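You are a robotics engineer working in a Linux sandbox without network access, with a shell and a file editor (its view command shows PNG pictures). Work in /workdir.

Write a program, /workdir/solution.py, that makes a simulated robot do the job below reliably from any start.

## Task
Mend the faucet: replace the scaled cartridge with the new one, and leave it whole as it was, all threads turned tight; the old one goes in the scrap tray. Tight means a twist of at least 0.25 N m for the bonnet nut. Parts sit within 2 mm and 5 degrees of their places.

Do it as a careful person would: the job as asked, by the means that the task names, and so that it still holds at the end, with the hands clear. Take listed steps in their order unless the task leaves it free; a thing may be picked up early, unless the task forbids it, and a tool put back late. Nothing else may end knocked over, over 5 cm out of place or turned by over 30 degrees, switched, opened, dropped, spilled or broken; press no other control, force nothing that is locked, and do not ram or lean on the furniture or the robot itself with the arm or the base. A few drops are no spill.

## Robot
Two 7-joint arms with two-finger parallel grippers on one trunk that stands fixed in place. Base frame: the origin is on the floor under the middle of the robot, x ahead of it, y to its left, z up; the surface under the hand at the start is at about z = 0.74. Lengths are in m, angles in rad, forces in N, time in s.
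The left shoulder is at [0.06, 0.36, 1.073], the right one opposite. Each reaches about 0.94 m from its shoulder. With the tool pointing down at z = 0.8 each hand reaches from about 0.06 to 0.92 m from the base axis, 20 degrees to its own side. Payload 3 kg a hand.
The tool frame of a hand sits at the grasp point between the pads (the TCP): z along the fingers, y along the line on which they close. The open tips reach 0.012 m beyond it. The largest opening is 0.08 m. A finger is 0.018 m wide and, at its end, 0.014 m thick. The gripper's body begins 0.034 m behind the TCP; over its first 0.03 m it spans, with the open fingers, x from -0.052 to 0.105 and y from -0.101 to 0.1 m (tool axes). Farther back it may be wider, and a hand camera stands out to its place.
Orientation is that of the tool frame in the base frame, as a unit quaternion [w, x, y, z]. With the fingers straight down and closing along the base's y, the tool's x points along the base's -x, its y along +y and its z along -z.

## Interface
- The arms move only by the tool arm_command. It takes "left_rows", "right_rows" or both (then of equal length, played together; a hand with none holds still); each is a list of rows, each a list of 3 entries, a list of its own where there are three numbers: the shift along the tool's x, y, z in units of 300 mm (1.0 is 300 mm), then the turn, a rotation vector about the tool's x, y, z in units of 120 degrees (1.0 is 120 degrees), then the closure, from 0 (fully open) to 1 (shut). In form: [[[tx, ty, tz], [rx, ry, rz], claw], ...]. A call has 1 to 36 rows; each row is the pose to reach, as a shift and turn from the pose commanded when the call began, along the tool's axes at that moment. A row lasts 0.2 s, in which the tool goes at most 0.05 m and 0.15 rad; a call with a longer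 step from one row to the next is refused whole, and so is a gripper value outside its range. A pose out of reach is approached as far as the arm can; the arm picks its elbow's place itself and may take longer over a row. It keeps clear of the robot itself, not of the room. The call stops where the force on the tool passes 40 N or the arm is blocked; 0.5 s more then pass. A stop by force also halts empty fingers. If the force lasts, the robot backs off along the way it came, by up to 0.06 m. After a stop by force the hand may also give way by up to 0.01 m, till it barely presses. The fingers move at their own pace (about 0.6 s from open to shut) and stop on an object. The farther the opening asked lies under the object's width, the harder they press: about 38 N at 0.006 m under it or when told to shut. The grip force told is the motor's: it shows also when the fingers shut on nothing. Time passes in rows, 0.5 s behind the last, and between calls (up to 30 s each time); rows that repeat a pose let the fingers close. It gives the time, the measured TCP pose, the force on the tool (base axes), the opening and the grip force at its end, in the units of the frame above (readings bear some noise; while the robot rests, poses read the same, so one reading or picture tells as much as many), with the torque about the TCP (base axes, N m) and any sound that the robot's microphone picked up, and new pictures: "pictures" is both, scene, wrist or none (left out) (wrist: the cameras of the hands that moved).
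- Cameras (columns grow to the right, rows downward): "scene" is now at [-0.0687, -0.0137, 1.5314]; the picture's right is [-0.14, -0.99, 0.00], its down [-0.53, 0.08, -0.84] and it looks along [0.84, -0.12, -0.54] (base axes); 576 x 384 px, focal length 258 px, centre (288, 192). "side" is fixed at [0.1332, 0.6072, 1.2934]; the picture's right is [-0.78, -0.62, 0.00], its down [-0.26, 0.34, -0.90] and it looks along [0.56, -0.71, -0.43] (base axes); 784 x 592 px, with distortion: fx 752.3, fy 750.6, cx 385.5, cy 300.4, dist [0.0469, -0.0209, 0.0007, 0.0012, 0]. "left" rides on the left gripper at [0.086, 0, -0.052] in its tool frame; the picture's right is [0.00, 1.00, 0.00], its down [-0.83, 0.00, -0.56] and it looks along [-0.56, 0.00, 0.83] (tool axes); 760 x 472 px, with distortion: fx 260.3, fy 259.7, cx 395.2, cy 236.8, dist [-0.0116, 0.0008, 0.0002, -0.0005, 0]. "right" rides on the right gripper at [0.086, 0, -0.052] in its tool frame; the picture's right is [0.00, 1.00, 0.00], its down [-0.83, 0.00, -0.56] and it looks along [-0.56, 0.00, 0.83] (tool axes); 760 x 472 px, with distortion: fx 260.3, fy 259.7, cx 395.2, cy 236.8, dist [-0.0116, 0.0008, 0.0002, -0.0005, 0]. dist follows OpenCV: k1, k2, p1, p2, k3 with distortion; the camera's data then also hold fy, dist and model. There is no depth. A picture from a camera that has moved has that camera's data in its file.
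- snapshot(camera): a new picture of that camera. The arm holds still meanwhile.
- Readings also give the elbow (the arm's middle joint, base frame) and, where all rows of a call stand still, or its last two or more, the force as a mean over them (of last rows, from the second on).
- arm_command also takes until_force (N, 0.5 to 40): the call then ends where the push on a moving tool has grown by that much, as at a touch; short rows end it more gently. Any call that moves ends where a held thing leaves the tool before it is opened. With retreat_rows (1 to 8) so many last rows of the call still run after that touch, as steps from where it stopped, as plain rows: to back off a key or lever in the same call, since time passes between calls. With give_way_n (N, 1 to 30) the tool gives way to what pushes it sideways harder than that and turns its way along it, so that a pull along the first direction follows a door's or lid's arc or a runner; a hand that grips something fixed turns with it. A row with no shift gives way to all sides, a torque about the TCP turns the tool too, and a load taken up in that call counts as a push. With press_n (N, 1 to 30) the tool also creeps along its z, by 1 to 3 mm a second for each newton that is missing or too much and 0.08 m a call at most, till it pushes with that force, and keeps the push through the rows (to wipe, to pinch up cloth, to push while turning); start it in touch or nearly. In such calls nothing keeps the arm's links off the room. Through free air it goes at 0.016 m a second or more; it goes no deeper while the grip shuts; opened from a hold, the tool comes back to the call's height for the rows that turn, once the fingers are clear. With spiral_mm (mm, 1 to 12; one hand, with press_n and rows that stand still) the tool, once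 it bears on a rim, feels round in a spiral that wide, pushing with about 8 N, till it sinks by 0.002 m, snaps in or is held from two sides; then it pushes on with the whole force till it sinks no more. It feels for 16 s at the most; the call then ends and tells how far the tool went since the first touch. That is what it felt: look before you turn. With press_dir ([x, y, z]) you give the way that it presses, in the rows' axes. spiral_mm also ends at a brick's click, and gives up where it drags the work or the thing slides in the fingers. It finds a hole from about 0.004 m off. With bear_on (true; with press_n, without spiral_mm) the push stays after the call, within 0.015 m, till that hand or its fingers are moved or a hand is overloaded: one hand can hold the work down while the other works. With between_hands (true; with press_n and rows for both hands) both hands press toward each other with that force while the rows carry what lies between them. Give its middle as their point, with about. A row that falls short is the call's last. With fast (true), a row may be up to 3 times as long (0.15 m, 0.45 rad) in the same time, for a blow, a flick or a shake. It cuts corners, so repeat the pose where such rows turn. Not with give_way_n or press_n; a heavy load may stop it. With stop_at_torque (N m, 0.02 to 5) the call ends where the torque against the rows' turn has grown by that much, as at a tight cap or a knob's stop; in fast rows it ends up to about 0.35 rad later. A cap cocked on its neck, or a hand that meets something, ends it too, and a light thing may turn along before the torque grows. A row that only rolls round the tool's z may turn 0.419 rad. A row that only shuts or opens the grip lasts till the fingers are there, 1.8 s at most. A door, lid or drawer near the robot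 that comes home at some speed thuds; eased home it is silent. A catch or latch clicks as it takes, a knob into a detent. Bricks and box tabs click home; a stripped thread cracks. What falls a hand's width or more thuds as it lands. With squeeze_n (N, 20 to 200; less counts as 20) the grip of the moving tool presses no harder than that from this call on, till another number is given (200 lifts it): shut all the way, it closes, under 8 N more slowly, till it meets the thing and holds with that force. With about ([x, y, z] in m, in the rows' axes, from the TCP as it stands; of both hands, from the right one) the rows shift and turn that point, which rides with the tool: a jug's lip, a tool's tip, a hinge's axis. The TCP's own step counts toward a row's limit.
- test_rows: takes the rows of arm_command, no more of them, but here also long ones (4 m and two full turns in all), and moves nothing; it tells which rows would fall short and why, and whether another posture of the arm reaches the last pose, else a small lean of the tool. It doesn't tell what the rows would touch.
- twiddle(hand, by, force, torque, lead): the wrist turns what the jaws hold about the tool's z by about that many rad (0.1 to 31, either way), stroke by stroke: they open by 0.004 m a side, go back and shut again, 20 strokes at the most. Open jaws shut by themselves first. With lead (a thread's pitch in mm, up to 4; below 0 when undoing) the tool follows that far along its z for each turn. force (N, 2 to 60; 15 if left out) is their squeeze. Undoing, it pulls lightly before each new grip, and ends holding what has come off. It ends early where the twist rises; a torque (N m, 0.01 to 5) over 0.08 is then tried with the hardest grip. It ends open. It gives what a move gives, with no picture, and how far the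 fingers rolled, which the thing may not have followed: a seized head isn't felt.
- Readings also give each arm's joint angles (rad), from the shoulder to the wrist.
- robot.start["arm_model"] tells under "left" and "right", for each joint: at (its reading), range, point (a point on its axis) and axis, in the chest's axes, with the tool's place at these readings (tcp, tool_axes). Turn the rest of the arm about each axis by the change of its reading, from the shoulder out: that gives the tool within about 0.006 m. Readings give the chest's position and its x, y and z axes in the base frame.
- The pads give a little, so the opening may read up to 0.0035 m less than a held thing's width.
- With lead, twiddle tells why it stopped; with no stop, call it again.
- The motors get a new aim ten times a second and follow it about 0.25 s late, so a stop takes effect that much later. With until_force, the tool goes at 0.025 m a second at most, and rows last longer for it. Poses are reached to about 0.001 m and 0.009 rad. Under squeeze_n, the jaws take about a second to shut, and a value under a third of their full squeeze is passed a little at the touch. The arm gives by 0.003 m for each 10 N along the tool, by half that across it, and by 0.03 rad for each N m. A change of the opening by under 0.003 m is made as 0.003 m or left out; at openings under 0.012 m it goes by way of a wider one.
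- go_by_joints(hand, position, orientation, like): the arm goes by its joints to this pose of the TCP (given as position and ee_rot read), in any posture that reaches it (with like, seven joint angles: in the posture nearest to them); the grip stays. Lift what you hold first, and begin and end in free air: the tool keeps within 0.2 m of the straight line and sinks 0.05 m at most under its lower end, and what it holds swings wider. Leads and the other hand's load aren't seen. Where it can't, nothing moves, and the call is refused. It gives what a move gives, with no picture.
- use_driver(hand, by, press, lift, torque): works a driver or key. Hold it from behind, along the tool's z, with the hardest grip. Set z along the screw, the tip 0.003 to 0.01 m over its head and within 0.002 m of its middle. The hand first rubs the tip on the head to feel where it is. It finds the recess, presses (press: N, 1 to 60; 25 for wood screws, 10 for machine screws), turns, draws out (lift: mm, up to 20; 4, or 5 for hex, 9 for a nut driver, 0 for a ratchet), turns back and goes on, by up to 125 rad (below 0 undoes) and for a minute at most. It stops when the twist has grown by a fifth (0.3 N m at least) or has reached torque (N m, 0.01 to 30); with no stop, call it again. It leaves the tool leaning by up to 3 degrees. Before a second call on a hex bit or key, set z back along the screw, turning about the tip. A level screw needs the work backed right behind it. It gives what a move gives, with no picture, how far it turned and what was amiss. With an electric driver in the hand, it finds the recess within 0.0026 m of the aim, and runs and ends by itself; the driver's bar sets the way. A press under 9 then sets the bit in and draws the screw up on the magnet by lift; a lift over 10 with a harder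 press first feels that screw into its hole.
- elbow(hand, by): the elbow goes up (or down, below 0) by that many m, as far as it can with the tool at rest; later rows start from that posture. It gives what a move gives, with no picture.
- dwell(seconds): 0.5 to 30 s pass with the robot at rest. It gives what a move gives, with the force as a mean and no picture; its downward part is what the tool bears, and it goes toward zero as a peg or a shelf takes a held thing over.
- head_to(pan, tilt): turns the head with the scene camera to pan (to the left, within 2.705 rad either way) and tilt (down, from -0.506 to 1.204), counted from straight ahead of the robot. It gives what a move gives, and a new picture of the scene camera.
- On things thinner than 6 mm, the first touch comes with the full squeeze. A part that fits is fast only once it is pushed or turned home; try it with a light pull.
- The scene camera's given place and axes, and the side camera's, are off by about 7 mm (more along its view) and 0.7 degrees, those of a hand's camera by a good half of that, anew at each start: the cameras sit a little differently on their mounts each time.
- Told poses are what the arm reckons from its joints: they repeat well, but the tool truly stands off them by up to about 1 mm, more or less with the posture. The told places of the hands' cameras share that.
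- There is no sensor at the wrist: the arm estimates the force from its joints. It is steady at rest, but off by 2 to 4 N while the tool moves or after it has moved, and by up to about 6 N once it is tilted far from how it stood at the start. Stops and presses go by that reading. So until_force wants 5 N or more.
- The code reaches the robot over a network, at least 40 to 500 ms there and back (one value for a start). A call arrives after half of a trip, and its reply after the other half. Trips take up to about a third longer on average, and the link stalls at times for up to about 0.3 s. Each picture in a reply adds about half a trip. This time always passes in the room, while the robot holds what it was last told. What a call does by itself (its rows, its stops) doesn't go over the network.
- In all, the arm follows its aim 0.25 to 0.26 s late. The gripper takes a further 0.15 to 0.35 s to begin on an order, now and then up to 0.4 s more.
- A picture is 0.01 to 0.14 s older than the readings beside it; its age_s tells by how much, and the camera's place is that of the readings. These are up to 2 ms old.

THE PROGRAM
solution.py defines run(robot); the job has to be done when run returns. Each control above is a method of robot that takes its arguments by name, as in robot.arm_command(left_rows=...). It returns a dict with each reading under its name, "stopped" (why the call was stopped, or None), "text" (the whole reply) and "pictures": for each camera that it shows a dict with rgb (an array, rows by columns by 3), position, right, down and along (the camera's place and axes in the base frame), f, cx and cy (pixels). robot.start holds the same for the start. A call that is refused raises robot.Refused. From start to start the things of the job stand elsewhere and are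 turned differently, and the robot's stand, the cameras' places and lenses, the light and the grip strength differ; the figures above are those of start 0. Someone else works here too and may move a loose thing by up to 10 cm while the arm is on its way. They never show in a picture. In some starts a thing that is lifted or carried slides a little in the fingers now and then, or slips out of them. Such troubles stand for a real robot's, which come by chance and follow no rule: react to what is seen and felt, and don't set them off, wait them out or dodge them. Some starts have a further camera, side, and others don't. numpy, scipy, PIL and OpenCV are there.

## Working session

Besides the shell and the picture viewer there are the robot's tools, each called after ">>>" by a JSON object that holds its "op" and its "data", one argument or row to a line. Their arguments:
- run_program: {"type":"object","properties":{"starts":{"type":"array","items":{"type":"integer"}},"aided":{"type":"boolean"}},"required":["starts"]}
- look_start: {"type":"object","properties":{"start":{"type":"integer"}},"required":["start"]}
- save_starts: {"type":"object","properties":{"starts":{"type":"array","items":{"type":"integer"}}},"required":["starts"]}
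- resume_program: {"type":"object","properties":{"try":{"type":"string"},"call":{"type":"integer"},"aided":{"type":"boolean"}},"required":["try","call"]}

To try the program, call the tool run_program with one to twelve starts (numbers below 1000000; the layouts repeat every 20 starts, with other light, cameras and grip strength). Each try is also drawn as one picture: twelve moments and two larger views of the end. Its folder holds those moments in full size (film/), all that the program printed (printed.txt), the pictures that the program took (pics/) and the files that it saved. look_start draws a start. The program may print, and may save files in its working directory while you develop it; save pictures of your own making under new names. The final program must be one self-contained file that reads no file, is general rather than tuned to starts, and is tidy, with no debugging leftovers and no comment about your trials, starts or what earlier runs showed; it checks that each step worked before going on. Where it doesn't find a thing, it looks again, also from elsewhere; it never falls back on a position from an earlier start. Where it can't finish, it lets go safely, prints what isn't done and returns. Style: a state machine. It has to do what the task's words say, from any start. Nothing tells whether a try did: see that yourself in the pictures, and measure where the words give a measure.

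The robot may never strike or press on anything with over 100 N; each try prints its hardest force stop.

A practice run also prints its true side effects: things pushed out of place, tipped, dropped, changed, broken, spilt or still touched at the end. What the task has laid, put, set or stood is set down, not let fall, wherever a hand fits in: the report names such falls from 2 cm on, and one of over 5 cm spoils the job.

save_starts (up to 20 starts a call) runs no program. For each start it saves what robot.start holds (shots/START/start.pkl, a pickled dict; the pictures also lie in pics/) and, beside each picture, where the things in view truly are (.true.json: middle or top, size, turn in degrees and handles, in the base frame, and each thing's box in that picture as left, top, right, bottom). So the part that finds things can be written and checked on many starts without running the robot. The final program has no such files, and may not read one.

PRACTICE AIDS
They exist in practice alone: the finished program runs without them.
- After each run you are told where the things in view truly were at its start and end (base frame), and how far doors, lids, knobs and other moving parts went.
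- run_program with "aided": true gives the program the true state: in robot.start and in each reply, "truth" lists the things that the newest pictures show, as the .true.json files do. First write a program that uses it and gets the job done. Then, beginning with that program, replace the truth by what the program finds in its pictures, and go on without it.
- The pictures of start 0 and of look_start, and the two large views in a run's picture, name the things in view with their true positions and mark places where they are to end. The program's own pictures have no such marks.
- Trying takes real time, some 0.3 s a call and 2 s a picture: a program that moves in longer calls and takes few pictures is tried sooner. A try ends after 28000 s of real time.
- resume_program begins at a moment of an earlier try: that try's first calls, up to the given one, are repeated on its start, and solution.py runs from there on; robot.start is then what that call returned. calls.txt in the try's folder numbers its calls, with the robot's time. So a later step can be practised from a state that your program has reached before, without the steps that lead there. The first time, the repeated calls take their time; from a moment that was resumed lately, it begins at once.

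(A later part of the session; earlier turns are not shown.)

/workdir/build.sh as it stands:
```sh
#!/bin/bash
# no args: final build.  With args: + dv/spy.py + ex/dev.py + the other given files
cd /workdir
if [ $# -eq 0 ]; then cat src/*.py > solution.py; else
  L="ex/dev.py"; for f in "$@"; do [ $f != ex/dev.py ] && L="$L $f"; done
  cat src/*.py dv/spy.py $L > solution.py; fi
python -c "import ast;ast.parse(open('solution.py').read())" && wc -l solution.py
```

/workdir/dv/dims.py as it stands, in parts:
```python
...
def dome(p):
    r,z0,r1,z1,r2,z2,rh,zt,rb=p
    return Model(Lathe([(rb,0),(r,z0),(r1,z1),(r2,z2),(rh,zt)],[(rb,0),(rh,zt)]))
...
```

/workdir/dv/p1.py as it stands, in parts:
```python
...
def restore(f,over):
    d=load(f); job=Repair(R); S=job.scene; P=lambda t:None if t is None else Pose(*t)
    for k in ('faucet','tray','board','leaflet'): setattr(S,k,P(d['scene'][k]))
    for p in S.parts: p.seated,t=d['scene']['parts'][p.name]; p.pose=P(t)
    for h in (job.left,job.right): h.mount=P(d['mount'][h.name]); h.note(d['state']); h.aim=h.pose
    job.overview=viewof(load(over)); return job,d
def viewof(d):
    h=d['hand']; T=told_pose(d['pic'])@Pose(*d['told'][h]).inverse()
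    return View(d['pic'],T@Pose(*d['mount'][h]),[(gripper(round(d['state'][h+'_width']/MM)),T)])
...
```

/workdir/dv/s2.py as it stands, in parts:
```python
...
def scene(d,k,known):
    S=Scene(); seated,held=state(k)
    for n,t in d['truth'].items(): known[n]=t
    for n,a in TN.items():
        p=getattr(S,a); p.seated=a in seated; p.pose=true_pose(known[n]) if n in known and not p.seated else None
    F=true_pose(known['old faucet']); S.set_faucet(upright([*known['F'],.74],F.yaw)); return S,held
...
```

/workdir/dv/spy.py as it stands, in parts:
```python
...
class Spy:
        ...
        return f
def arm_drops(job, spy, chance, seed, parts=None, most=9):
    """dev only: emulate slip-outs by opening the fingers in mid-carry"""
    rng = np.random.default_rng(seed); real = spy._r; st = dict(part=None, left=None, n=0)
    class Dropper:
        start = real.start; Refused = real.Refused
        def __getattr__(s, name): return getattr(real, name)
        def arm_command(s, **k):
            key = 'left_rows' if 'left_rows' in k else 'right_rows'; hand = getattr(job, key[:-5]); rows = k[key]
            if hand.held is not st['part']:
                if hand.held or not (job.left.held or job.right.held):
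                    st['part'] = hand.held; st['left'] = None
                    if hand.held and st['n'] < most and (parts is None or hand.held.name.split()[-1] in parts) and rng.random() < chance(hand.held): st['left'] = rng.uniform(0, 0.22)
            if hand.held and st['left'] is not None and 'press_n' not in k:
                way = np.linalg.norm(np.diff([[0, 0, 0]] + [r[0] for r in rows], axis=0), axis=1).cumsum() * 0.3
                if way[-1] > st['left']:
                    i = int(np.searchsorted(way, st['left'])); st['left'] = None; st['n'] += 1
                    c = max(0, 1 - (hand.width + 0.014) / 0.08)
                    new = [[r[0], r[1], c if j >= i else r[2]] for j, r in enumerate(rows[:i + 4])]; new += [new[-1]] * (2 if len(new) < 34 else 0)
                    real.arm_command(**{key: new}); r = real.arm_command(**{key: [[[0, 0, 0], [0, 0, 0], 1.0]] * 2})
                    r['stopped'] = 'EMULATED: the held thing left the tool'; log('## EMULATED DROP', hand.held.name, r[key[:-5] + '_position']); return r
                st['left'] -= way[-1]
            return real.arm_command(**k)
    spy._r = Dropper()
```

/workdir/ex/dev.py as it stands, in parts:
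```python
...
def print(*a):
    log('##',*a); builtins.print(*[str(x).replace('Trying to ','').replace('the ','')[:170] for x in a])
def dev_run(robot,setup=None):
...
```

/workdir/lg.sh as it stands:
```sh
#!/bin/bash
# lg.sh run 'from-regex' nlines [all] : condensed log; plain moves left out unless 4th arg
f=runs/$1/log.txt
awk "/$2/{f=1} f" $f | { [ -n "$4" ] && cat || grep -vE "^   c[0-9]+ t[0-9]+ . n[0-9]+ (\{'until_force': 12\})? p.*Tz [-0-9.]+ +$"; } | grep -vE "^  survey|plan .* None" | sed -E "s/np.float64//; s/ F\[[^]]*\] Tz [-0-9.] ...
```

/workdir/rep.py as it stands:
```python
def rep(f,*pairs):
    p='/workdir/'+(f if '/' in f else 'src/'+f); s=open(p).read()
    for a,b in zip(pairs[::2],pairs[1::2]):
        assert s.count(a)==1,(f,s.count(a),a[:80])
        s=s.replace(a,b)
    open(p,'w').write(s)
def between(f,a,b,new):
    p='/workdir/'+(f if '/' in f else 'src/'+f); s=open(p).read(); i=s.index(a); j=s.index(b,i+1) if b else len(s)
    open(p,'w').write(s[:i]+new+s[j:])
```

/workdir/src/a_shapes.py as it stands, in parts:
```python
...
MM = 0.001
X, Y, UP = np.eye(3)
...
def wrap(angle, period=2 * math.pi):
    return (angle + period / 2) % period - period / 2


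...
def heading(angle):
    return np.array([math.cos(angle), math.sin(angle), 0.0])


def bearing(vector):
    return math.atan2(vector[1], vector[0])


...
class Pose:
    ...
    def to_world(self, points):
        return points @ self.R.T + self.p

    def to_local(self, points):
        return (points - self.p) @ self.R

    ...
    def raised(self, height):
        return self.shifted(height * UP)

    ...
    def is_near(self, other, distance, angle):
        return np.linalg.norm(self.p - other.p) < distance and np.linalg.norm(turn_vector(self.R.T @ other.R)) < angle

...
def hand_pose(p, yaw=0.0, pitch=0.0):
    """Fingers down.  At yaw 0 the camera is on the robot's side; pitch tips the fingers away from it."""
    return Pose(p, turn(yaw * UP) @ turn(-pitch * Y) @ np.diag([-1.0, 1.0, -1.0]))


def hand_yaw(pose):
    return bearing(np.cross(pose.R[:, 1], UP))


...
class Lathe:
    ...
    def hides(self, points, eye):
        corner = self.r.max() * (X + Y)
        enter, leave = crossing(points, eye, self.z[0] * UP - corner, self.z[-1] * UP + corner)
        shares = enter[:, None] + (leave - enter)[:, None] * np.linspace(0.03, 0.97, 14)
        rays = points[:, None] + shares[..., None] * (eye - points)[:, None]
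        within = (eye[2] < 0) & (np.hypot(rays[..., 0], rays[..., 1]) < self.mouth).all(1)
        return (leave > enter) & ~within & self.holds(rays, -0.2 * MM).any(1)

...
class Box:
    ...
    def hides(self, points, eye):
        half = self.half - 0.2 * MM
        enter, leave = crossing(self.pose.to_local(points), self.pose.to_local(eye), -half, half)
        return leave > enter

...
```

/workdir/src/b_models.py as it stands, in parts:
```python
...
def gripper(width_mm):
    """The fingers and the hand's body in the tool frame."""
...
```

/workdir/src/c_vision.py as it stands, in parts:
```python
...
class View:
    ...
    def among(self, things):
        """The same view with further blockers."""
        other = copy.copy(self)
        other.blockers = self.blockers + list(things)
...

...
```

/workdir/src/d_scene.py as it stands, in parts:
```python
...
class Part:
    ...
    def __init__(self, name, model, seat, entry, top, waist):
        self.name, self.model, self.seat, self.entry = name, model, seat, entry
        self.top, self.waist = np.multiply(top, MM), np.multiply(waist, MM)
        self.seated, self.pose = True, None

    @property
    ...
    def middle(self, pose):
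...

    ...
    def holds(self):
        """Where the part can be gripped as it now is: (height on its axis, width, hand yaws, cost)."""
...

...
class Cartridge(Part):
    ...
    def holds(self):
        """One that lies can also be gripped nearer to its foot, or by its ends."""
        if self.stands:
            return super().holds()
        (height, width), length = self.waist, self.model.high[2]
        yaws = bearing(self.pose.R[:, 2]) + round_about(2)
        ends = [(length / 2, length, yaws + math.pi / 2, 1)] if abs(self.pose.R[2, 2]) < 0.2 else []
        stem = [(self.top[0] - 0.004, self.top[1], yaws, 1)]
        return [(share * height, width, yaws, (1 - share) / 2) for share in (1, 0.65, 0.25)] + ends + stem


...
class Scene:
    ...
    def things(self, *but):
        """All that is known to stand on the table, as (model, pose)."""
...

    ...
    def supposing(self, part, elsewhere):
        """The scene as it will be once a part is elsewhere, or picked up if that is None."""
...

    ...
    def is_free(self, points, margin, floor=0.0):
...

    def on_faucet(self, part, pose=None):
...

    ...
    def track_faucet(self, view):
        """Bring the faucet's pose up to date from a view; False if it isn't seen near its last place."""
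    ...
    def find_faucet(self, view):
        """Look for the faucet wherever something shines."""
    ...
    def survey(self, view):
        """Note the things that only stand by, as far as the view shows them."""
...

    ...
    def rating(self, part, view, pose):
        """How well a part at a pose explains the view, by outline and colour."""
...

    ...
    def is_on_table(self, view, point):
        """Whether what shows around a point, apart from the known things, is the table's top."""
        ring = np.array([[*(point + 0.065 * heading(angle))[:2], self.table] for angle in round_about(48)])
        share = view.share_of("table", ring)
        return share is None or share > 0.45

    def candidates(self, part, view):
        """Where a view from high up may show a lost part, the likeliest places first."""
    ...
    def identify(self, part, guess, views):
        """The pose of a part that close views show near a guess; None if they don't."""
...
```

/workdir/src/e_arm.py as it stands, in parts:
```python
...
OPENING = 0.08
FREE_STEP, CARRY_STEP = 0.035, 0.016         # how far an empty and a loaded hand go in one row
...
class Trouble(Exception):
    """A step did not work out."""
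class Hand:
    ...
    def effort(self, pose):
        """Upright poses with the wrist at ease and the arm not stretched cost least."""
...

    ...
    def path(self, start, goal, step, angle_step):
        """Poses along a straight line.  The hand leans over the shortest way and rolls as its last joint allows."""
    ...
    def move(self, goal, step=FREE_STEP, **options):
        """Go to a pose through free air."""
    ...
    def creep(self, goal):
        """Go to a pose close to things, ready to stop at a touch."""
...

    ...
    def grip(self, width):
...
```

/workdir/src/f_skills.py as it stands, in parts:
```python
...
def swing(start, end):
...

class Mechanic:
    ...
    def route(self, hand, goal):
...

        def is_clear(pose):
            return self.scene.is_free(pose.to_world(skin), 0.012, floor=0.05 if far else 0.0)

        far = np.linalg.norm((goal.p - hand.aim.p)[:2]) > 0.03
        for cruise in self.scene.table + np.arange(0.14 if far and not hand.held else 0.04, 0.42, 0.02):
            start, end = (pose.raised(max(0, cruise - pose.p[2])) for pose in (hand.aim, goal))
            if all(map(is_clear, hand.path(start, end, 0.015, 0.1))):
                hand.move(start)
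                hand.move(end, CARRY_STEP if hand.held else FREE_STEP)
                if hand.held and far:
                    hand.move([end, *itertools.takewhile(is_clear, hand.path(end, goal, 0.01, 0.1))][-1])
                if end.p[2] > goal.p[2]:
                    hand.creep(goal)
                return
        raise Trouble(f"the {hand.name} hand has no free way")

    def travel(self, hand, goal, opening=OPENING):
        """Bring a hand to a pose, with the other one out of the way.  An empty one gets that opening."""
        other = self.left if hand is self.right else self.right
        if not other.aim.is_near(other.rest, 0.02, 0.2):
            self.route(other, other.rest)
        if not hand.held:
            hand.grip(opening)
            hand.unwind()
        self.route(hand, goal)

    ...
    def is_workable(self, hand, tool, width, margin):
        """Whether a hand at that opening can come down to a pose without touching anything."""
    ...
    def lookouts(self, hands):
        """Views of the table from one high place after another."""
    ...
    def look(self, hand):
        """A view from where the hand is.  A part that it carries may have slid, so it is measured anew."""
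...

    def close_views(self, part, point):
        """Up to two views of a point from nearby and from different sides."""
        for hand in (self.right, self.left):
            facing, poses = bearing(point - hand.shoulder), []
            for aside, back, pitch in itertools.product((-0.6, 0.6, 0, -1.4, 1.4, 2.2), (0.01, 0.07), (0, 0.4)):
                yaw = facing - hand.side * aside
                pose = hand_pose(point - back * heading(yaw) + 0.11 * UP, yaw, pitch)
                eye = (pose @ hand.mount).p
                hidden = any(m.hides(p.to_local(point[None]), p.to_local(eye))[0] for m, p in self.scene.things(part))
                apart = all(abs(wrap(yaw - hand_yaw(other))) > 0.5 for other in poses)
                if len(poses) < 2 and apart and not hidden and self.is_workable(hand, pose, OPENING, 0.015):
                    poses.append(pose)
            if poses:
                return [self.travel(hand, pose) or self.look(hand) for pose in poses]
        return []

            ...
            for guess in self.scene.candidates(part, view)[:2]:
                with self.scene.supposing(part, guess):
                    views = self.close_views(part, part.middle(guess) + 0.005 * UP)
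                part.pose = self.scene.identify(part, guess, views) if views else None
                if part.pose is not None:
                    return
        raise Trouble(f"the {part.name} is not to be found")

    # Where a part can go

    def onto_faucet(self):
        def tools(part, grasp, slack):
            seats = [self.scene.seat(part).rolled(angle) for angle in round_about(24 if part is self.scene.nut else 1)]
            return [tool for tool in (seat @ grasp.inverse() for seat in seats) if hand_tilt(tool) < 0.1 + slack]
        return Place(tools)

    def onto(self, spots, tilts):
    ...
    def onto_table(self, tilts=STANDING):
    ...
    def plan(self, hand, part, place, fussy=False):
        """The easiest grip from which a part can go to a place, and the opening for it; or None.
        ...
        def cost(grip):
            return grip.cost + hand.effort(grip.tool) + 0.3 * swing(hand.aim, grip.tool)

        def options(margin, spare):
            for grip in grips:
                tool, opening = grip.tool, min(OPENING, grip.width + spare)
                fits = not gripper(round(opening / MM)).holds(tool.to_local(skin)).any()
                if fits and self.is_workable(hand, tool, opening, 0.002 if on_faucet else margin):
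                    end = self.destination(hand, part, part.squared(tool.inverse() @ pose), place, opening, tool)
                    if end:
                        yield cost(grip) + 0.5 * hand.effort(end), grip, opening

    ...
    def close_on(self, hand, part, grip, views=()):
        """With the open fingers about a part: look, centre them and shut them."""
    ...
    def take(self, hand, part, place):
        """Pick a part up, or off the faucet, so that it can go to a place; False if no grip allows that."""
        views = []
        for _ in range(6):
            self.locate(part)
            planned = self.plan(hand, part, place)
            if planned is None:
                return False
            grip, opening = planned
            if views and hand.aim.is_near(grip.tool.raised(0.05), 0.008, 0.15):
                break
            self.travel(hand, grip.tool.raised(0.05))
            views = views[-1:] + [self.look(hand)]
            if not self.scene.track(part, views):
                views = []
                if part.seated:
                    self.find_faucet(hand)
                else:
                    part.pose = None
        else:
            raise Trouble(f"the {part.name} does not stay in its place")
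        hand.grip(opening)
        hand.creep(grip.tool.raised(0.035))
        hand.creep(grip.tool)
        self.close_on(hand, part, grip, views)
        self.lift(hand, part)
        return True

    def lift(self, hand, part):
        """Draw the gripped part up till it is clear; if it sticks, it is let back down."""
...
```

```bash
cd /workdir && ./lg.sh 043_start90 'lost its hold' 16; echo; grep -h "examine" runs/03[4-9]_*/log.txt runs/04[0-3]*/log.txt | grep -E "\[[67][0-9][0-9]\.[0-9] -?[0-9.]+ 8[2-9][0-9]" | cut -c1-130; sed -n '/^class View/,$p' src/c_vision.py
```

```text
## Trying to unscrew the nut: the right hand lost its hold
== RECOVER t 270.9
   c137 t284 r n0 {'seconds': 6} p[0.6298, -0.0486, 0.9681] j567 [-0.271, 0.977, -1.447] w 0.08  
== UNSCREW_NUT t 284.5
  plan right nut ('[630.8 -48.9 865.5] yaw 46 tilt 0', (0.072)) 0.1s
#28  refine nut r 0.82 [630.8 -48.3 841.3] yaw 91 tilt 0 ERR [-1.2 0.7 -0.7] yaw 109.0 tilt 0.0 true 0
  plan right nut ('[630.8 -48.3 865.8] yaw 46 tilt 0', (0.072)) 0.1s
#29  refine nut r 0.79 [630.9 -48.3 841.5] yaw 91 tilt 0 ERR [-1.1 0.7 -0.5] yaw 109.0 tilt 0.0 true 0
   c145 t299 r n7 {'press_n': 5} p[0.6315, -0.0488, 0.8659] j567 [-0.346, 0.791, -1.07] w 0.0484  
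   c146 t302 r n7 {'press_n': 5} p[0.6305, -0.0475, 0.8795] j567 [-0.482, 0.843, -1.993] w 0.0482  
#30  held nut m 0.77 [-0.1 -0.0 24.5] lean -1.5 shift [-0.3 0.0 0.3] rot 1 ERR [-0.7 0.7 0.5] yaw 163.0 tilt 1.5 true 1
#31  held nut m 0.84 [-0.0 0.0 24.5] lean -1.6 shift [0.0 0.0 0.0] rot 0 ERR [-2.0 0.7 0.3] yaw 162.2 tilt 0.1 true 1
   c155 t320 r n13 {'until_force': 6} p[0.4625, 0.2325, 0.764] j567 [-0.567, 0.846, -1.365] w 0.0484  ST 11 : the force on the tool changed by as much
#32  held nut m 0.81 [0.5 0.0 24.3] lean -2.4 shift [0.5 0.0 -0.2] rot 1 ERR [-1.5 0.5 -0.1] yaw 162.0 tilt 0.8 true 0
#33  refine nut r 0.82 [460.9 232.0 739.4] yaw -165 tilt 0 ERR [-1.1 1.0 -0.6] yaw 162.0 tilt 0.0 true 0
== SCRAP_OLD t 326.8

class View:
    """One picture, with its camera and the known things (model, pose) that may block the sight."""

    def __init__(self, picture, camera_pose, blockers=()):
        self.camera, self.blockers = Camera(picture, camera_pose), list(blockers)
        self.rgb = cv2.GaussianBlur(np.asarray(picture["rgb"], np.float32), (0, 0), 0.7)
        red, green, blue = np.moveaxis(self.rgb, -1, 0)
        self.tone = np.dstack([(red + green + blue) / 3 + 20, 1.5 * (red - green), 1.2 * (blue - green)])
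        self.limit = np.array(self.rgb.shape[1::-1]) - 3
        self.cache = {}

    def among(self, things):
        """The same view with further blockers."""
        other = copy.copy(self)
        other.blockers = self.blockers + list(things)
        return other

    def mask(self, colour):
        if colour not in self.cache:
            red, green, blue = np.moveaxis(self.rgb + 8, -1, 0)
            self.cache[colour] = np.uint8(COLOURS[colour](red / green, blue / green, green))
        return self.cache[colour]

    def blobs(self, colour, z, least, most, gap=3):
        """Patches of a colour whose area, taken to lie at the level z, is within bounds: (middle, rim)."""
        mask = cv2.morphologyEx(self.mask(colour), cv2.MORPH_OPEN, np.ones((2, 2), np.uint8))
        mask = cv2.morphologyEx(mask, cv2.MORPH_CLOSE, np.ones((gap, gap), np.uint8))
        found = []
        for contour in cv2.findContours(mask, cv2.RETR_LIST, cv2.CHAIN_APPROX_NONE)[0]:
            rim = self.camera.on_plane(contour[:, 0], z) if cv2.contourArea(contour, True) < -6 else None
            if rim is not None and least < cv2.contourArea(np.float32(rim[:, :2])) < most:
                found.append((rim.mean(0), rim))
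        return found

    def share_of(self, colour, points):
        """Which share of the points that show has a colour; None if hardly any shows."""
        pixels = np.round(self.camera.project(points[self.shows(points)])).astype(int)
        return float(self.mask(colour)[pixels[:, 1], pixels[:, 0]].mean()) if len(pixels) > 4 else None

    def colour_match(self, model, pose):
        """How well (0 to 1) the model's solids show their colours."""
        eye, shares = pose.to_local(self.camera.pose.p), []
        for solid, skin in zip(model.solids, model.skins):
            if solid.colour:
                skin = skin[~model.hides(skin, eye)]
                inward = skin + 0.15 * (skin.mean(0) - skin) if len(skin) else skin
                shares.append((self.share_of(solid.colour, pose.to_world(inward)), len(skin)))
        shares = [(share, count) for share, count in shares if share is not None]
        return float(np.average([s for s, _ in shares], weights=[c for _, c in shares])) if shares else 0.0

    def shows(self, points):
        """Which points lie in the picture and are not hidden by a blocker."""
        pixels = self.camera.project(points)
        seen = ((pixels > 2) & (pixels < self.limit)).all(-1)
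        seen &= self.camera.pose.to_local(points)[:, 2] > 0.02
        for model, pose in self.blockers:
            seen &= ~model.hides(pose.to_local(points), pose.to_local(self.camera.pose.p))
        return seen

    def outline(self, model, pose):
        """The model's visible edge points, their pixels and the edges' normals in the picture."""
        points, tangents = model.outline(pose.to_local(self.camera.pose.p))
        points, tangents = pose.to_world(points), tangents @ pose.R.T
        seen = self.shows(points)
        points, tangents = points[seen], tangents[seen]
        pixels = self.camera.project(points)
        along = unit(self.camera.project(points + 0.2 * MM * tangents) - pixels)
        return points, pixels, along[:, ::-1] * [1, -1]

    def edges_across(self, pixels, normals, reach):
        """Offsets along each normal, and the strength (0 to 1) of an edge at each of them."""
        offsets = np.arange(-reach - 1.5, reach + 1.6, 0.5)
        across = pixels[:, None] + offsets[:, None] * normals[:, None]
        along = (normals[:, ::-1] * [1, -1])[:, None]
        lines = [sample(self.tone, across + k * along) for k in (-2, -1, 0, 1, 2)]
        tone = np.mean(lines, axis=0)
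        slope = np.linalg.norm(tone[:, 4:] - tone[:, :-4], axis=-1)
        skew = np.linalg.norm(lines[3] - lines[1], axis=-1)[:, 3:-3]
        peak = slope[:, 1:-1]
        strength = peak ** 2 / (peak ** 2 + 2 * skew ** 2 + (0.08 * tone[:, 3:-3, 0]) ** 2)
        return offsets[3:-3], strength * ((peak >= slope[:, 2:]) & (peak >= slope[:, :-2]))

    def support(self, model, pose):
        """For each visible point of the model's outline, how well (0 to 1) it lies on an edge."""
        _, pixels, normals = self.outline(model, pose)
        if len(pixels) < 25:
            return np.zeros(1)
        offsets, strength = self.edges_across(pixels, normals, 2)
        return (strength * np.exp(-offsets ** 2 / 2)).max(1)

    def match(self, model, pose):
        return float(self.support(model, pose).mean())

    def slopes(self):
        return [cv2.Sobel(self.tone, cv2.CV_32F, *order, scale=1 / 8) for order in ((1, 0), (0, 1))]

    def clutter(self, grid):
        """The points of a grid around which there are strong edges that no blocker accounts for."""
        edges = np.uint8(np.linalg.norm(np.dstack(self.slopes()), axis=2) > 0.1 * self.tone[..., 0])
        edges &= 1 - cv2.morphologyEx(self.mask("red"), cv2.MORPH_OPEN, np.ones((3, 3), np.uint8))
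        for model, pose in self.blockers:
            points, tangents = model.outline(pose.to_local(self.camera.pose.p))
            dashes = pose.to_world(np.stack([points - 4 * MM * tangents, points + 4 * MM * tangents], 1))
            cv2.polylines(edges, np.int32(self.camera.project(dashes).round()), False, 0, 5)
        seen = self.shows(grid.reshape(-1, 3)).reshape(grid.shape[:2])
        density = cv2.GaussianBlur(sample(np.float32(edges), self.camera.project(grid)) * seen, (0, 0), 6)
        return grid[(density == cv2.dilate(density, np.ones((13, 13)))) & (density > 0.12)]

    def sweep(self, model, pose, shifts):
        """A rough match of the model's outline for each of many small shifts."""
        if "grain" not in self.cache:
            dx, dy = self.slopes()
            xx, yy, xy = (cv2.GaussianBlur(m.sum(2), (0, 0), 0.8) for m in (dx * dx, dy * dy, dx * dy))
            grain = np.dstack([xx - yy, 2 * xy]) / (xx + yy + (0.025 * self.tone[..., 0]) ** 2)[..., None]
            self.cache["grain"] = cv2.GaussianBlur(grain, (0, 0), 0.8)
        points, _, normals = self.outline(model, pose)
        if len(points) < 25:
            return np.zeros(len(shifts))
        some = np.linspace(0, len(points) - 1, min(120, len(points))).astype(int)
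        nx, ny = normals[some].T
        grain = sample(self.cache["grain"], self.camera.project(points[some] + shifts[:, None]))
        return (grain[..., 0] * (nx * nx - ny * ny) + grain[..., 1] * 2 * nx * ny).mean(1)


def lattice(spans, steps):
    """Shifts on a grid about zero; spans and steps in mm, one for each axis."""
    ticks = [np.arange(-(span // step), span // step + 1) * step for span, step in zip(spans, steps)]
    return np.stack(np.meshgrid(*ticks), -1).reshape(-1, 3) * MM


def sample(image, pixels):
    return cv2.remap(image, pixels.astype(np.float32), None, cv2.INTER_LINEAR, borderMode=cv2.BORDER_REPLICATE)


def fit(model, guess, views, shift, twist, axes=np.eye(3), reach=8):
    """Pull a model's outline onto the edges of the views.

    shift (mm) and twist (degrees) tell, along and about the given axes, how far off the guess may be;
    reach is how many pixels away edges are looked for.
    """
    spread = np.r_[np.multiply(shift, MM), np.radians(twist)]
    pose, total = guess, np.zeros(6)
    for span in (reach, reach, max(3, reach // 2), 3):
        centre, levers, strengths = pose.to_world(model.middle), [], []
        for view in views:
            points, pixels, normals = view.outline(model, pose)
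            if len(points):
                gain = np.stack([((view.camera.project(points + 0.1 * MM * axis) - pixels) * normals).sum(1)
                                 for axis in np.eye(3)], -1) / (0.1 * MM)
                levers.append(np.c_[gain @ axes, np.cross(points - centre, gain) @ axes] * spread)
                offsets, strength = view.edges_across(pixels, normals, span)
                strengths.append(strength)
        if not levers:
            break
        lever, strength, step = np.vstack(levers), np.vstack(strengths), np.zeros(6)
        for width in np.geomspace(span / 2, max(0.7, span / 6), 8):
            belief = strength * np.exp(-0.5 * ((offsets - (lever @ step)[:, None]) / width) ** 2)
            belief /= 4 * (belief.sum(1, keepdims=True) + 0.3)
            step = np.linalg.solve(lever.T @ (belief.sum(1)[:, None] * lever) + np.eye(6),
                                   lever.T @ (belief @ offsets) - total)
        total += step
        step *= spread
        pose = pose.turned(axes @ step[3:], centre).shifted(axes @ step[:3])
    return pose


def seek(model, guesses, view, shifts, keep=3, **freedom):
    """Try each guess at each shift, fit the likeliest few and give the best: (match, pose)."""
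    rough = []
    for guess in guesses:
        scores = view.sweep(model, guess, shifts)
        rough.append((scores.max(), guess.shifted(shifts[scores.argmax()])))
    rough.sort(key=lambda entry: -entry[0])
    poses = [fit(model, pose, [view], reach=5, **freedom) for _, pose in rough[:keep]]
    return max(((view.match(model, pose), pose) for pose in poses), key=lambda entry: entry[0])


def calibrate(picture, told):
    """The true place of a hand's camera in the tool frame, from the open fingertips: (match, pose)."""
    ray = unit(-told.p)
    axes = np.c_[Y, np.cross(ray, Y), ray]
    match, pose = seek(FINGERTIPS, [Pose()], View(picture, told), lattice((10, 12, 26), (0.8, 0.8, 2)) @ axes.T,
                       shift=(2, 2, 3), twist=(0.3, 0.3, 0.3), axes=axes)
    return match, pose.inverse() @ told
```

```bash
cd /workdir && python - <<'E'
from rep import *
between('f_skills.py', "        def is_clear(pose):\n            return self.scene.is_free", "    def travel(self", '''        def is_clear(pose):
            return self.scene.is_free(pose.to_world(skin), 0.012, floor=0.05 if far else 0.0)

        def is_open(start, end):
            return all(map(is_clear, hand.path(start, end, 0.015, 0.1)))

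        far = np.linalg.norm((goal.p - hand.aim.p)[:2]) > 0.03
        for cruise in self.scene.table + np.arange(0.14 if far and not hand.held else 0.04, 0.42, 0.02):
            start, end = (pose.raised(max(0, cruise - pose.p[2])) for pose in (hand.aim, goal))
            if is_open(start, end):
                hand.move(start)
                if hand.held and far:
                    across = [start, *hand.path(start, end, 0.015, 0.1)]
                    end = [end, *itertools.takewhile(is_clear, hand.path(end, goal, 0.01, 0.1))][-1]
                    hand.move(next((pose for pose in across if is_open(pose, end)), across[-1]), CARRY_STEP)
                hand.move(end, CARRY_STEP if hand.held else FREE_STEP)
                if end.p[2] > goal.p[2]:
                    hand.creep(goal)
                return
        raise Trouble(f"the {hand.name} hand has no free way")

''')
between('f_skills.py', "    def close_views(self, part, point):", "    # Where a part can go", '''    def close_views(self, part):
        """Up to two views of a part from nearby and from different sides."""
        point = part.middle(part.pose) + 0.005 * UP
        blockers = [] if self.scene.on_faucet(part) else self.scene.things(part)
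        for hand in (self.right, self.left):
            facing, poses = bearing(point - hand.shoulder), []
            for aside, back, pitch in itertools.product((-0.6, 0.6, 0, -1.4, 1.4, 2.2), (0.01, 0.07), (0, 0.4)):
                yaw = facing - hand.side * aside
                pose = hand_pose(point - back * heading(yaw) + 0.11 * UP, yaw, pitch)
                eye = (pose @ hand.mount).p
                hidden = any(model.hides(at.to_local(point[None]), at.to_local(eye))[0] for model, at in blockers)
                apart = all(abs(wrap(yaw - hand_yaw(other))) > 0.5 for other in poses)
                if len(poses) < 2 and apart and not hidden and self.is_workable(hand, pose, OPENING, 0.015):
                    poses.append(pose)
            if poses:
                return [self.travel(hand, pose) or self.look(hand) for pose in poses]
        return []

    def locate(self, part):
        """Search for a loose part whose place isn't known, first where it hasn't been looked for closely."""
        def visits(guess):
            return sum(math.dist(part.middle(guess), part.middle(other)) < 0.04 for other in examined)

        if part.pose is not None:
            return
        examined = []
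        for view in self.lookouts([self.right, self.left]):
            if self.scene.track_faucet(view) or self.scene.find_faucet(view):
                self.scene.survey(view)
            for guess in sorted(self.scene.candidates(part, view), key=visits)[:2]:
                examined.append(guess)
                with self.scene.supposing(part, guess):
                    views = self.close_views(part)
                part.pose = self.scene.identify(part, guess, views) if views else None
                if part.pose is not None:
                    return
        raise Trouble(f"the {part.name} is not to be found")

''')
rep('f_skills.py', '''            return grip.cost + hand.effort(grip.tool) + 0.3 * swing(hand.aim, grip.tool)
''', '''            failures = sum(grip.tool.is_near(tool, 0.007, 0.5) for tool in part.failed_grips)
            return grip.cost + failures + hand.effort(grip.tool) + 0.3 * swing(hand.aim, grip.tool)
''', '''                fits = not gripper(round(opening / MM)).holds(tool.to_local(skin)).any()
''', '''                widths = opening, min(opening, grip.width + 0.008)
                fits = not any(gripper(round(width / MM)).holds(tool.to_local(skin)).any() for width in widths)
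''', '''        self.close_on(hand, part, grip, views)
        self.lift(hand, part)
        return True
''', '''        part.failed_grips.append(grip.tool)
        self.close_on(hand, part, grip, views)
        self.lift(hand, part)
        part.failed_grips.clear()
        return True
''')
rep('d_scene.py', "        self.seated, self.pose = True, None\n", "        self.seated, self.pose, self.failed_grips = True, None, []\n",
'''        """One that lies can also be gripped nearer to its foot, or by its ends."""''', '''        """One that lies can also be gripped nearer to its foot, by its ends, or by its collar or stem."""''',
'''        stem = [(self.top[0] - 0.004, self.top[1], yaws, 1)]
        return [(share * height, width, yaws, (1 - share) / 2) for share in (1, 0.65, 0.25)] + ends + stem
''', '''        narrow = [(0.049, 0.025, yaws, 0.8), (0.0575, self.top[1], yaws, 1), (*self.top, yaws, 1.2)]
        return [(share * height, width, yaws, (1 - share) / 2) for share in (1, 0.65, 0.25)] + ends + narrow
''', "return share is None or share > 0.45", "return share is None or share > 0.25")
E
cat dv/p1.py dv/q2.py; grep -n "close_views" src/*.py ex/dev.py dv/*.py | head
```

```text
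# offline planner check from a saved state
import sys; sys.path.insert(0,'/workdir')
from dv.lib import *
for f in sorted(glob.glob('/workdir/src/[e-g]_*.py')): exec(compile(open(f).read(),f,'exec'))
class R: start=pickle.load(open('/workdir/shots/0/start.pkl','rb')); Refused=KeyError
def restore(f,over):
    d=load(f); job=Repair(R); S=job.scene; P=lambda t:None if t is None else Pose(*t)
    for k in ('faucet','tray','board','leaflet'): setattr(S,k,P(d['scene'][k]))
    for p in S.parts: p.seated,t=d['scene']['parts'][p.name]; p.pose=P(t)
    for h in (job.left,job.right): h.mount=P(d['mount'][h.name]); h.note(d['state']); h.aim=h.pose
    job.overview=viewof(load(over)); return job,d
def viewof(d):
    h=d['hand']; T=told_pose(d['pic'])@Pose(*d['told'][h]).inverse()
    return View(d['pic'],T@Pose(*d['mount'][h]),[(gripper(round(d['state'][h+'_width']/MM)),T)])
H=lambda p:f'{p.p*1000} yaw {math.degrees(hand_yaw(p)):.0f} tilt {math.degrees(hand_tilt(p)):.0f}'
def simulate(job,part,place,hands=None):
    S=job.scene
    for _ in range(4):
        t=time.time(); r=job.plan(job.right,part,place)
        if r: print('  final',H(r[0]),np.array(job.right.posture(r[0])),f'{time.time()-t:.1f}s'); return True
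        for mk in (lambda:job.onto_table(0),lambda:job.ready_to_stand(part)):
            pl=mk(); got=None
            for h in (job.right,job.left):
                r=job.plan(h,part,pl)
                if r: got=h; break
            if got: break
        if not got: print('  FAIL',f'{time.time()-t:.1f}s'); return False
        g=part.squared(r[0].inverse()@part.pose); part.pose=None; e=job.destination(got,part,g,pl,r[1]); part.pose=e@g
        print('  ',got.name,H(r[0]),np.array(got.posture(r[0])),'->',H(e),np.array(got.posture(e)),f'{time.time()-t:.1f}s')
if __name__=='__main__':
    for run,k in (('027_start3',43),('027_start18',40)):
        job,d=restore(glob.glob(f'runs/{run}/{k:03d}_*')[0],glob.glob(f'runs/{run}/005_*')[0]); print(run); simulate(job,job.scene.new,job.onto_faucet)
import sys; sys.path.insert(0,'/workdir')
from dv.p1 import *
run,pn=sys.argv[1:3]
for ns in sys.argv[3:]:
    ns=[int(n) for n in ns.split(',')]
    fs=[glob.glob(f'runs/{run}/{n:03d}_*')[0] for n in ns]
    job,d=restore(fs[-1],glob.glob(f'runs/{run}/005_*')[0]); S=job.scene; part=getattr(S,pn); guess=part.pose; part.pose=None
    views=[viewof(load(f)) for f in fs]; t=time.time()
    p=S.identify(part,guess,views)
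    T=[v for k,v in d['truth'].items() if part.name.split()[-1] in k and (pn not in('old','new') or part.name==k)]
    if p is None: print(ns,None)
    else: print(ns,'tilt %.0f'%math.degrees(p.tilt),'true',T and T[0]['tilt'],T and np.round((part.middle(p)-T[0]['centre'])*1000,1),[round(S.rating(part,v.among(S.things(part)),p),2) for v in views],f'{time.time()-t:.1f}s')
src/f_skills.py:123:    def close_views(self, part):
src/f_skills.py:155:                    views = self.close_views(part)
```

```bash
cd /workdir && cat dv/p3.py; cat > /tmp/t1.py <<'E'
import sys; sys.path.insert(0,'/workdir')
from dv.p1 import *
run='046_start100'
job,d=restore(glob.glob(f'runs/{run}/102_*')[0],glob.glob(f'runs/{run}/005_*')[0]); S=job.scene
for k in range(4):
    r=job.plan(job.right,S.new,job.onto_faucet()); print('direct',r and (H(r[0].tool),r[0][1:],r[1]))
    r2=job.plan(job.right,S.new,job.onto_table()); print('table',r2 and (H(r2[0].tool),r2[0][1:],r2[1]))
    S.new.failed_grips.append((r or r2)[0].tool)
for n in (18,19,24,28,30,33):
    f=glob.glob(f'runs/{run}/{n:03d}_*')[0]; job,d=restore(f,glob.glob(f'runs/{run}/005_*')[0]); S=job.scene; v=viewof(d); t=time.time()
    c=S.candidates(S.dome,v); vv=v.among(S.things(S.dome))
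    print(n,[(np.round(S.dome.middle(p),2).tolist(),round(S.rating(S.dome,vv,p),2)) for p in c[:4]],f'{time.time()-t:.0f}s')
E
OMP_NUM_THREADS=1 python /tmp/t1.py
```

```text
# planner coverage over random landing places
import sys; sys.path.insert(0,'/workdir')
from dv.p1 import *
def simulate(job,part,hand,place,verbose=False):
    S=job.scene; out=[]
    for _ in range(8):
        if job.plan(hand,part,place): return out
        standing=job.onto_table(); lying=job.on_the_way(LYING,standing); got=None
        for n,pl in zip('SLU',(standing,lying,job.on_the_way(UPTURNED,lying))):
            for h in (job.right,job.left):
                r=job.plan(h,part,pl)
                if r: got=h; break
            if got: break
        if not got:
            P=part.pose; moves=[]; job.travel=lambda *a,**k:None
            for h in (job.right,job.left): h.creep=lambda p:moves.append(p)
            if not job.shove(part): return out+['FAIL']
            w=unit(moves[1].p-moves[0].p); part.pose=P.shifted(SHOVE*w); out.append('P')
            if verbose: print('    shove',H(moves[0]),w)
            continue
        T=r[0].tool; g=part.squared(T.inverse()@part.pose); part.pose=None; e=job.destination(got,part,g,pl,r[1],T); p=part.settled(e@g)
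        if verbose: print('   ',n,got.name,H(T),np.array(got.posture(T)),'->',H(e),np.array(got.posture(e)))
        if n=='S': p=upright(part.footing(p)*[1,1,0]+S.table*UP,p.yaw)
        part.pose=p; out.append(n+got.name[0])
    return out+['LOOP']
if __name__=='__main__':
    pn,lean,N=sys.argv[1],eval(sys.argv[2]),int(sys.argv[3]); rng=np.random.default_rng(1); cnt=collections.Counter(); tt=[]
    runs=[r for r in sorted(glob.glob('runs/030_start*'))]
    for i in range(N):
        run=runs[i%len(runs)]; f=glob.glob(f'{run}/005_*')[0]; job,d=restore(sorted(glob.glob(f'{run}/*_pull_dome.pkl'))[0],f); S=job.scene; part=getattr(S,pn)
        for p in {'handle':[],'dome':[],'nut':[S.dome],'old':[S.dome,S.nut],'new':[S.dome,S.nut]}[pn]:
            p.seated=False; p.pose=None; p.pose=upright(S.free_spots(job.overview)[0])
        part.seated=False; part.pose=None
        for _ in range(200):
            c=S.faucet.p+[-0.05,0,0]+rng.normal(0,[0.11,0.13,0]); p=Pose(R=turn(rng.uniform(0,7)*UP)@turn(lean[0]*Y)@turn(lean[1]*X)); p=p.shifted(c-part.footing(p))
            if c[0]>0.33 and c[0]<S.leaflet.p[0]-0.02 and not S.occupied(p.to_world(part.model.skin),0.001).any() and not S.occupied(c[None]+0.003*UP,0).any(): break
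        part.pose=p; hand,place=(job.left,job.into_tray()) if pn=='old' else (job.right,job.onto_faucet())
        t=time.time(); r=simulate(job,part,hand,place,len(sys.argv)>4); tt.append(time.time()-t); cnt[' '.join(r)]+=1
        if r[-1:] in (['FAIL'],['LOOP']): print(run[9:],r,'at',c[:2],'rel',(c-S.faucet.p)[:2],'axis',round(math.degrees(bearing(p.R[:,2]))),'x',round(math.degrees(p.yaw)),f'{tt[-1]:.0f}s')
    print(pn,lean,dict(cnt),f'mean {np.mean(tt):.1f}s max {max(tt):.0f}s')
direct None
table ('[ 629.13 -234.01  780.44] yaw 86 tilt 0', (0.025, 0.8), 0.049)
direct None
table ('[ 628.46 -244.72  786.85] yaw 86 tilt 0', (np.float64(0.009000000000000001), 1.2), np.float64(0.033))
direct None
table ('[ 629.13 -234.01  780.44] yaw 86 tilt 0', (0.025, 0.8), 0.049)
direct None
table ('[ 628.46 -244.72  786.85] yaw 86 tilt 0', (np.float64(0.009000000000000001), 1.2), np.float64(0.033))
18 [([1.02, -0.63, 0.77], 0.81), ([0.86, -0.53, 0.77], 0.51), ([0.95, 0.54, 0.77], 0.72), ([0.84, 0.54, 0.77], 0.59)] 10s
19 [([0.99, -0.04, 0.77], 0.62), ([0.86, 0.54, 0.77], 0.61), ([0.92, 0.54, 0.77], 0.57), ([0.39, 0.56, 0.77], 0.33)] 13s
24 [([0.77, 0.21, 0.77], 0.29)] 2s
28 [([0.64, -0.1, 0.85], 0.42), ([0.77, 0.2, 0.77], 0.34)] 2s
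30 [([0.63, -0.1, 0.85], 0.45), ([0.37, 0.09, 0.77], 0.45), ([0.28, 0.55, 0.77], 0.56)] 3s
33 [([0.84, -0.14, 0.78], 0.74), ([0.85, -0.08, 0.77], 0.73), ([0.97, -0.04, 0.77], 0.63), ([0.63, -0.1, 0.85], 0.28)] 10s
```

```bash
cd /workdir && sed -i 's/return share is None or share > 0.25/return share is None or share > 0.3/' src/d_scene.py && python - <<'E'
s=open('dv/spy.py').read()
s=s.replace("def arm_drops(job, spy, chance, seed, parts=None, most=9):","def arm_drops(job, spy, chance, seed, parts=None, most=9, near=None):")
s=s.replace("st['left'] = rng.uniform(0, 0.22)\n","st['left'] = rng.uniform(0, 0.22); st['r'] = rng.uniform(0.001, near or 1)\n")
s=s.replace("""                if way[-1] > st['left']:
""","""                if near:
                    d = np.linalg.norm((hand.aim.to_world(0.3 * np.array([[0, 0, 0]] + [r[0] for r in rows])) - job.scene.faucet.p)[:, :2], axis=1)
                    cross = np.flatnonzero((d[1:] > st['r']) != (d[0] > st['r']))
                    st['left'] = way[cross[0]] - 1e-6 if len(cross) else 9
                    if len(cross):   # end the rows exactly at that distance
                        i = cross[0]; a = np.array(rows[i - 1][0] if i else [0, 0, 0]); u = (st['r'] - d[i]) / (d[i + 1] - d[i])
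                        rows = rows[:i] + [[(a + u * (np.array(rows[i][0]) - a)).tolist(), rows[i][1], rows[i][2]]] * 2; real.arm_command(**{key: rows[:36]})
                        rows = [[[0, 0, 0], [0, 0, 0], 1.0]]; way = np.array([1.0]); st['left'] = 0
                if way[-1] > st['left']:
""")
open('dv/spy.py','w').write(s)
E
cat > ex/near.py <<'E'
def run(robot):
    def setup(job, spy):
        seed = int(1e6 * robot.start['pictures']['right']['rgb'].mean()) % 2**31
        arm_drops(job, spy, lambda p: 0.5, seed, most=4, near=0.02)
    dev_run(robot, setup)
E
./build.sh ex/near.py
```

```text
1998 solution.py
```

>>> {"op": "run_program", "data": {
  "starts": [101],
  "aided": true
}}

```text
start 101: the program ran to its end; ended at 2224 s after 870 calls; force stops 2, the hardest at 43 N; side effects: none; picture: runs/047_start101/film.png
truly, at the start (base frame, m): new cartridge middle [0.589, -0.225, 0.785], turned 111.0 degrees; trim dome middle [0.682, -0.099, 0.852], turned -90.0 degrees; faucet handle middle [0.682, -0.073, 0.891], turned -90.0 degrees; scrap tray top [0.679, 0.245, 0.744], turned -106.0 degrees; scrap tray middle [0.679, 0.245, 0.755], turned -106.0 degrees; old faucet middle [0.682, -0.05, 0.797], turned -90.0 degrees
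truly, at the end (base frame, m): new cartridge middle [0.681, -0.099, 0.858], turned -91.0 degrees; trim dome middle [0.682, -0.099, 0.852], turned -96.0 degrees; faucet handle middle [0.683, -0.073, 0.891], turned -91.0 degrees; scaled cartridge middle [0.677, 0.246, 0.777], turned -90.0 degrees; scrap tray top [0.679, 0.245, 0.744], turned -106.0 degrees
pull handle off: right hand lost its hold
pull trim dome off: right hand lost its hold
pull trim dome off: right arm fell short
put scaled cartridge in scrap tray: left hand lost its hold
put new cartridge in: right hand lost its hold
put new cartridge in: right arm met something
put new cartridge in: right arm met something
The faucet is mended.
[t 2223 calls 862 pics 231 cpu 645]
```

```bash
cd /workdir
grep -E "^==|^##|examine|shove|gap|  plan .*[0-9]\)\)|passed|40 N" runs/047_start101/log.txt | sed -E "s/np.float64//; s/Trying to //; s/bonnet |trim |scaled //; s/\.[0-9]([] ])/\1/g" | awk '/plan/{p=$0;next} {if(p!=""){print p;p=""} print}' | cut -c1-135
```

```text
== SURVEY t 0.0
  examine new cartridge [589 -226 750] yaw 20 tilt 0 ERR [1 -0 -2] yaw -1 tilt 0 true 0 9.2s
== PULL_HANDLE t 32.5
  plan right handle ('[683 -99 889] yaw 90 tilt 0', (0.066)) 0.2s
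## EMULATED DROP handle [0.6764, -0.1002, 0.9202]
## pull the handle off: the right hand lost its hold
== RECOVER t 67.3
== PULL_HANDLE t 80.5
  examine handle [625 97 763] yaw 88 tilt 175 ERR mid [-1 -25 -4] tilt 175 true 177 10.9s
== PULL_DOME t 104.5
  plan right dome ('[682 -99 859] yaw 30 tilt 0', (0.079)) 0.3s
## EMULATED DROP dome [0.6732, -0.0991, 0.94]
## pull the dome off: the right hand lost its hold
== RECOVER t 146.1
== PULL_DOME t 159.1
  examine dome None None 2.5s
  examine dome None None 7.9s
  examine dome None None 6.7s
  examine dome None None 7.3s
## unwind [0.197, 1.014, 0.813, 1.251, -0.733, 1.171, -0.29]
  examine dome None None 5.8s
  examine dome None None 6.5s
  examine dome None None 6.6s
  examine dome None None 5.6s
## pull the dome off: the right arm fell short
== RECOVER t 366.7
== PULL_DOME t 373.5
## unwind [-0.12, -1.721, 1.482, 3.032, 1.496, 1.747, -0.288]
  examine dome [682 -99 854] yaw 80 tilt 18 ERR mid [0 0 -1] tilt 18 true 18 2.3s
  plan right dome ('[676 -92 879] yaw -46 tilt 0', (0.079)) 0.2s
== UNSCREW_NUT t 434.3
  plan right nut ('[681 -99 860] yaw 15 tilt 0', (0.072)) 0.1s
== SCRAP_OLD t 587.0
  plan left cartridge ('[681 -99 886] yaw 0 tilt 0', (0.033)) 0.1s
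## EMULATED DROP cartridge [0.6716, -0.0853, 0.9658]
## put the cartridge in the scrap tray: the left hand lost its hold
== RECOVER t 624.9
== SCRAP_OLD t 638.1
  examine cartridge None None 4.1s
  examine cartridge None None 7.2s
## unwind [-0.269, 1.018, 0.787, 1.229, -0.719, 1.171, 0.922]
  examine cartridge None None 7.9s
  examine cartridge None None 9.1s
  examine cartridge [673 -84 846] yaw 180 tilt 0 ERR [1 -0 -1] yaw -0 tilt 0 true 0 4.0s
  plan left cartridge ('[671 -84 908] yaw 0 tilt 0', (0.033)) 0.1s
== SEAT_NEW t 828.7
  plan right new cartridge ('[588 -225 812] yaw 20 tilt 0', (0.033)) 0.1s
## EMULATED DROP new cartridge [0.6783, -0.1041, 0.9277]
## put the new cartridge in: the right hand lost its hold
== RECOVER t 865.6
== SEAT_NEW t 878.4
  examine new cartridge None None 7.8s
  examine new cartridge None None 3.1s
  examine new cartridge None None 7.8s
  examine new cartridge None None 7.2s
## unwind [-0.112, 0.96, 0.819, 1.358, -0.719, 1.126, -0.267]
  examine new cartridge None None 3.1s
  examine new cartridge None None 7.2s
  examine new cartridge None None 6.7s
  examine new cartridge None None 3.1s
  examine new cartridge None None 6.5s
  examine new cartridge None None 2.2s
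   c422 t1171 r n1  p[0.7385, -0.1159, 0.9015] j567 [-0.504, 1.038, -0.332] w 0.0798 F[3.3, 0.6, 4] Tz -0.18  stopped in row 1 (right h
## put the new cartridge in: the right arm met something
== RECOVER t 1171.3
== SEAT_NEW t 1178.1
  examine new cartridge None None 6.5s
  examine new cartridge None None 2.5s
  examine new cartridge None None 7.0s
  examine new cartridge None None 6.8s
  examine new cartridge None None 6.9s
## unwind [-2.201, -0.757, 2.281, 1.805, 0.714, 0.922, 0.18]
  examine new cartridge None None 7.3s
  examine new cartridge None None 6.5s
  examine new cartridge None None 3.1s
  examine new cartridge None None 6.7s
   c501 t1455 r n17  p[0.717, -0.1313, 0.8939] j567 [-0.143, 0.911, -0.506] w 0.0802 F[-0.9, -0.6, 1] Tz 0.05  stopped in row 17 (right
## put the new cartridge in: the right arm met something
== RECOVER t 1455.2
== SEAT_NEW t 1462.0
  examine new cartridge None None 5.0s
  examine new cartridge None None 2.5s
  examine new cartridge None None 6.5s
  examine new cartridge None None 2.5s
  examine new cartridge None None 5.8s
  examine new cartridge None None 6.1s
  examine new cartridge None None 2.1s
  examine new cartridge None None 5.6s
  examine new cartridge [604 -103 752] yaw -85 tilt 59 ERR mid [0 1 -1] tilt 59 true 59 8.2s
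  plan right new cartridge ('[449 -12 801] yaw -17 tilt 0', (0.033)) 0.1s
  gap 28.1
  gap 22.1
  gap 1.0
== SCREW_NUT t 1786.2
  plan right nut ('[461 -173 765] yaw 30 tilt 9', (0.072)) 0.1s
## unwind [-0.391, 0.82, 1.005, 1.632, -0.749, 1.126, -2.325]
  plan right nut ('[459 -173 764] yaw 30 tilt 0', (0.072)) 0.1s
  gap 19.1
  gap 6.1
== PRESS_DOME t 1970.9
  plan right dome ('[529 -99 768] yaw 40 tilt 0', (0.079)) 0.1s
  gap 37.8
  gap 2.2
== PRESS_HANDLE t 2026.7
  plan right handle ('[459 -21 754] yaw 105 tilt 0', (0.066)) 0.1s
  gap 22.6
  gap 2.8
== INSPECT t 2204.1
## The faucet is mended.
```

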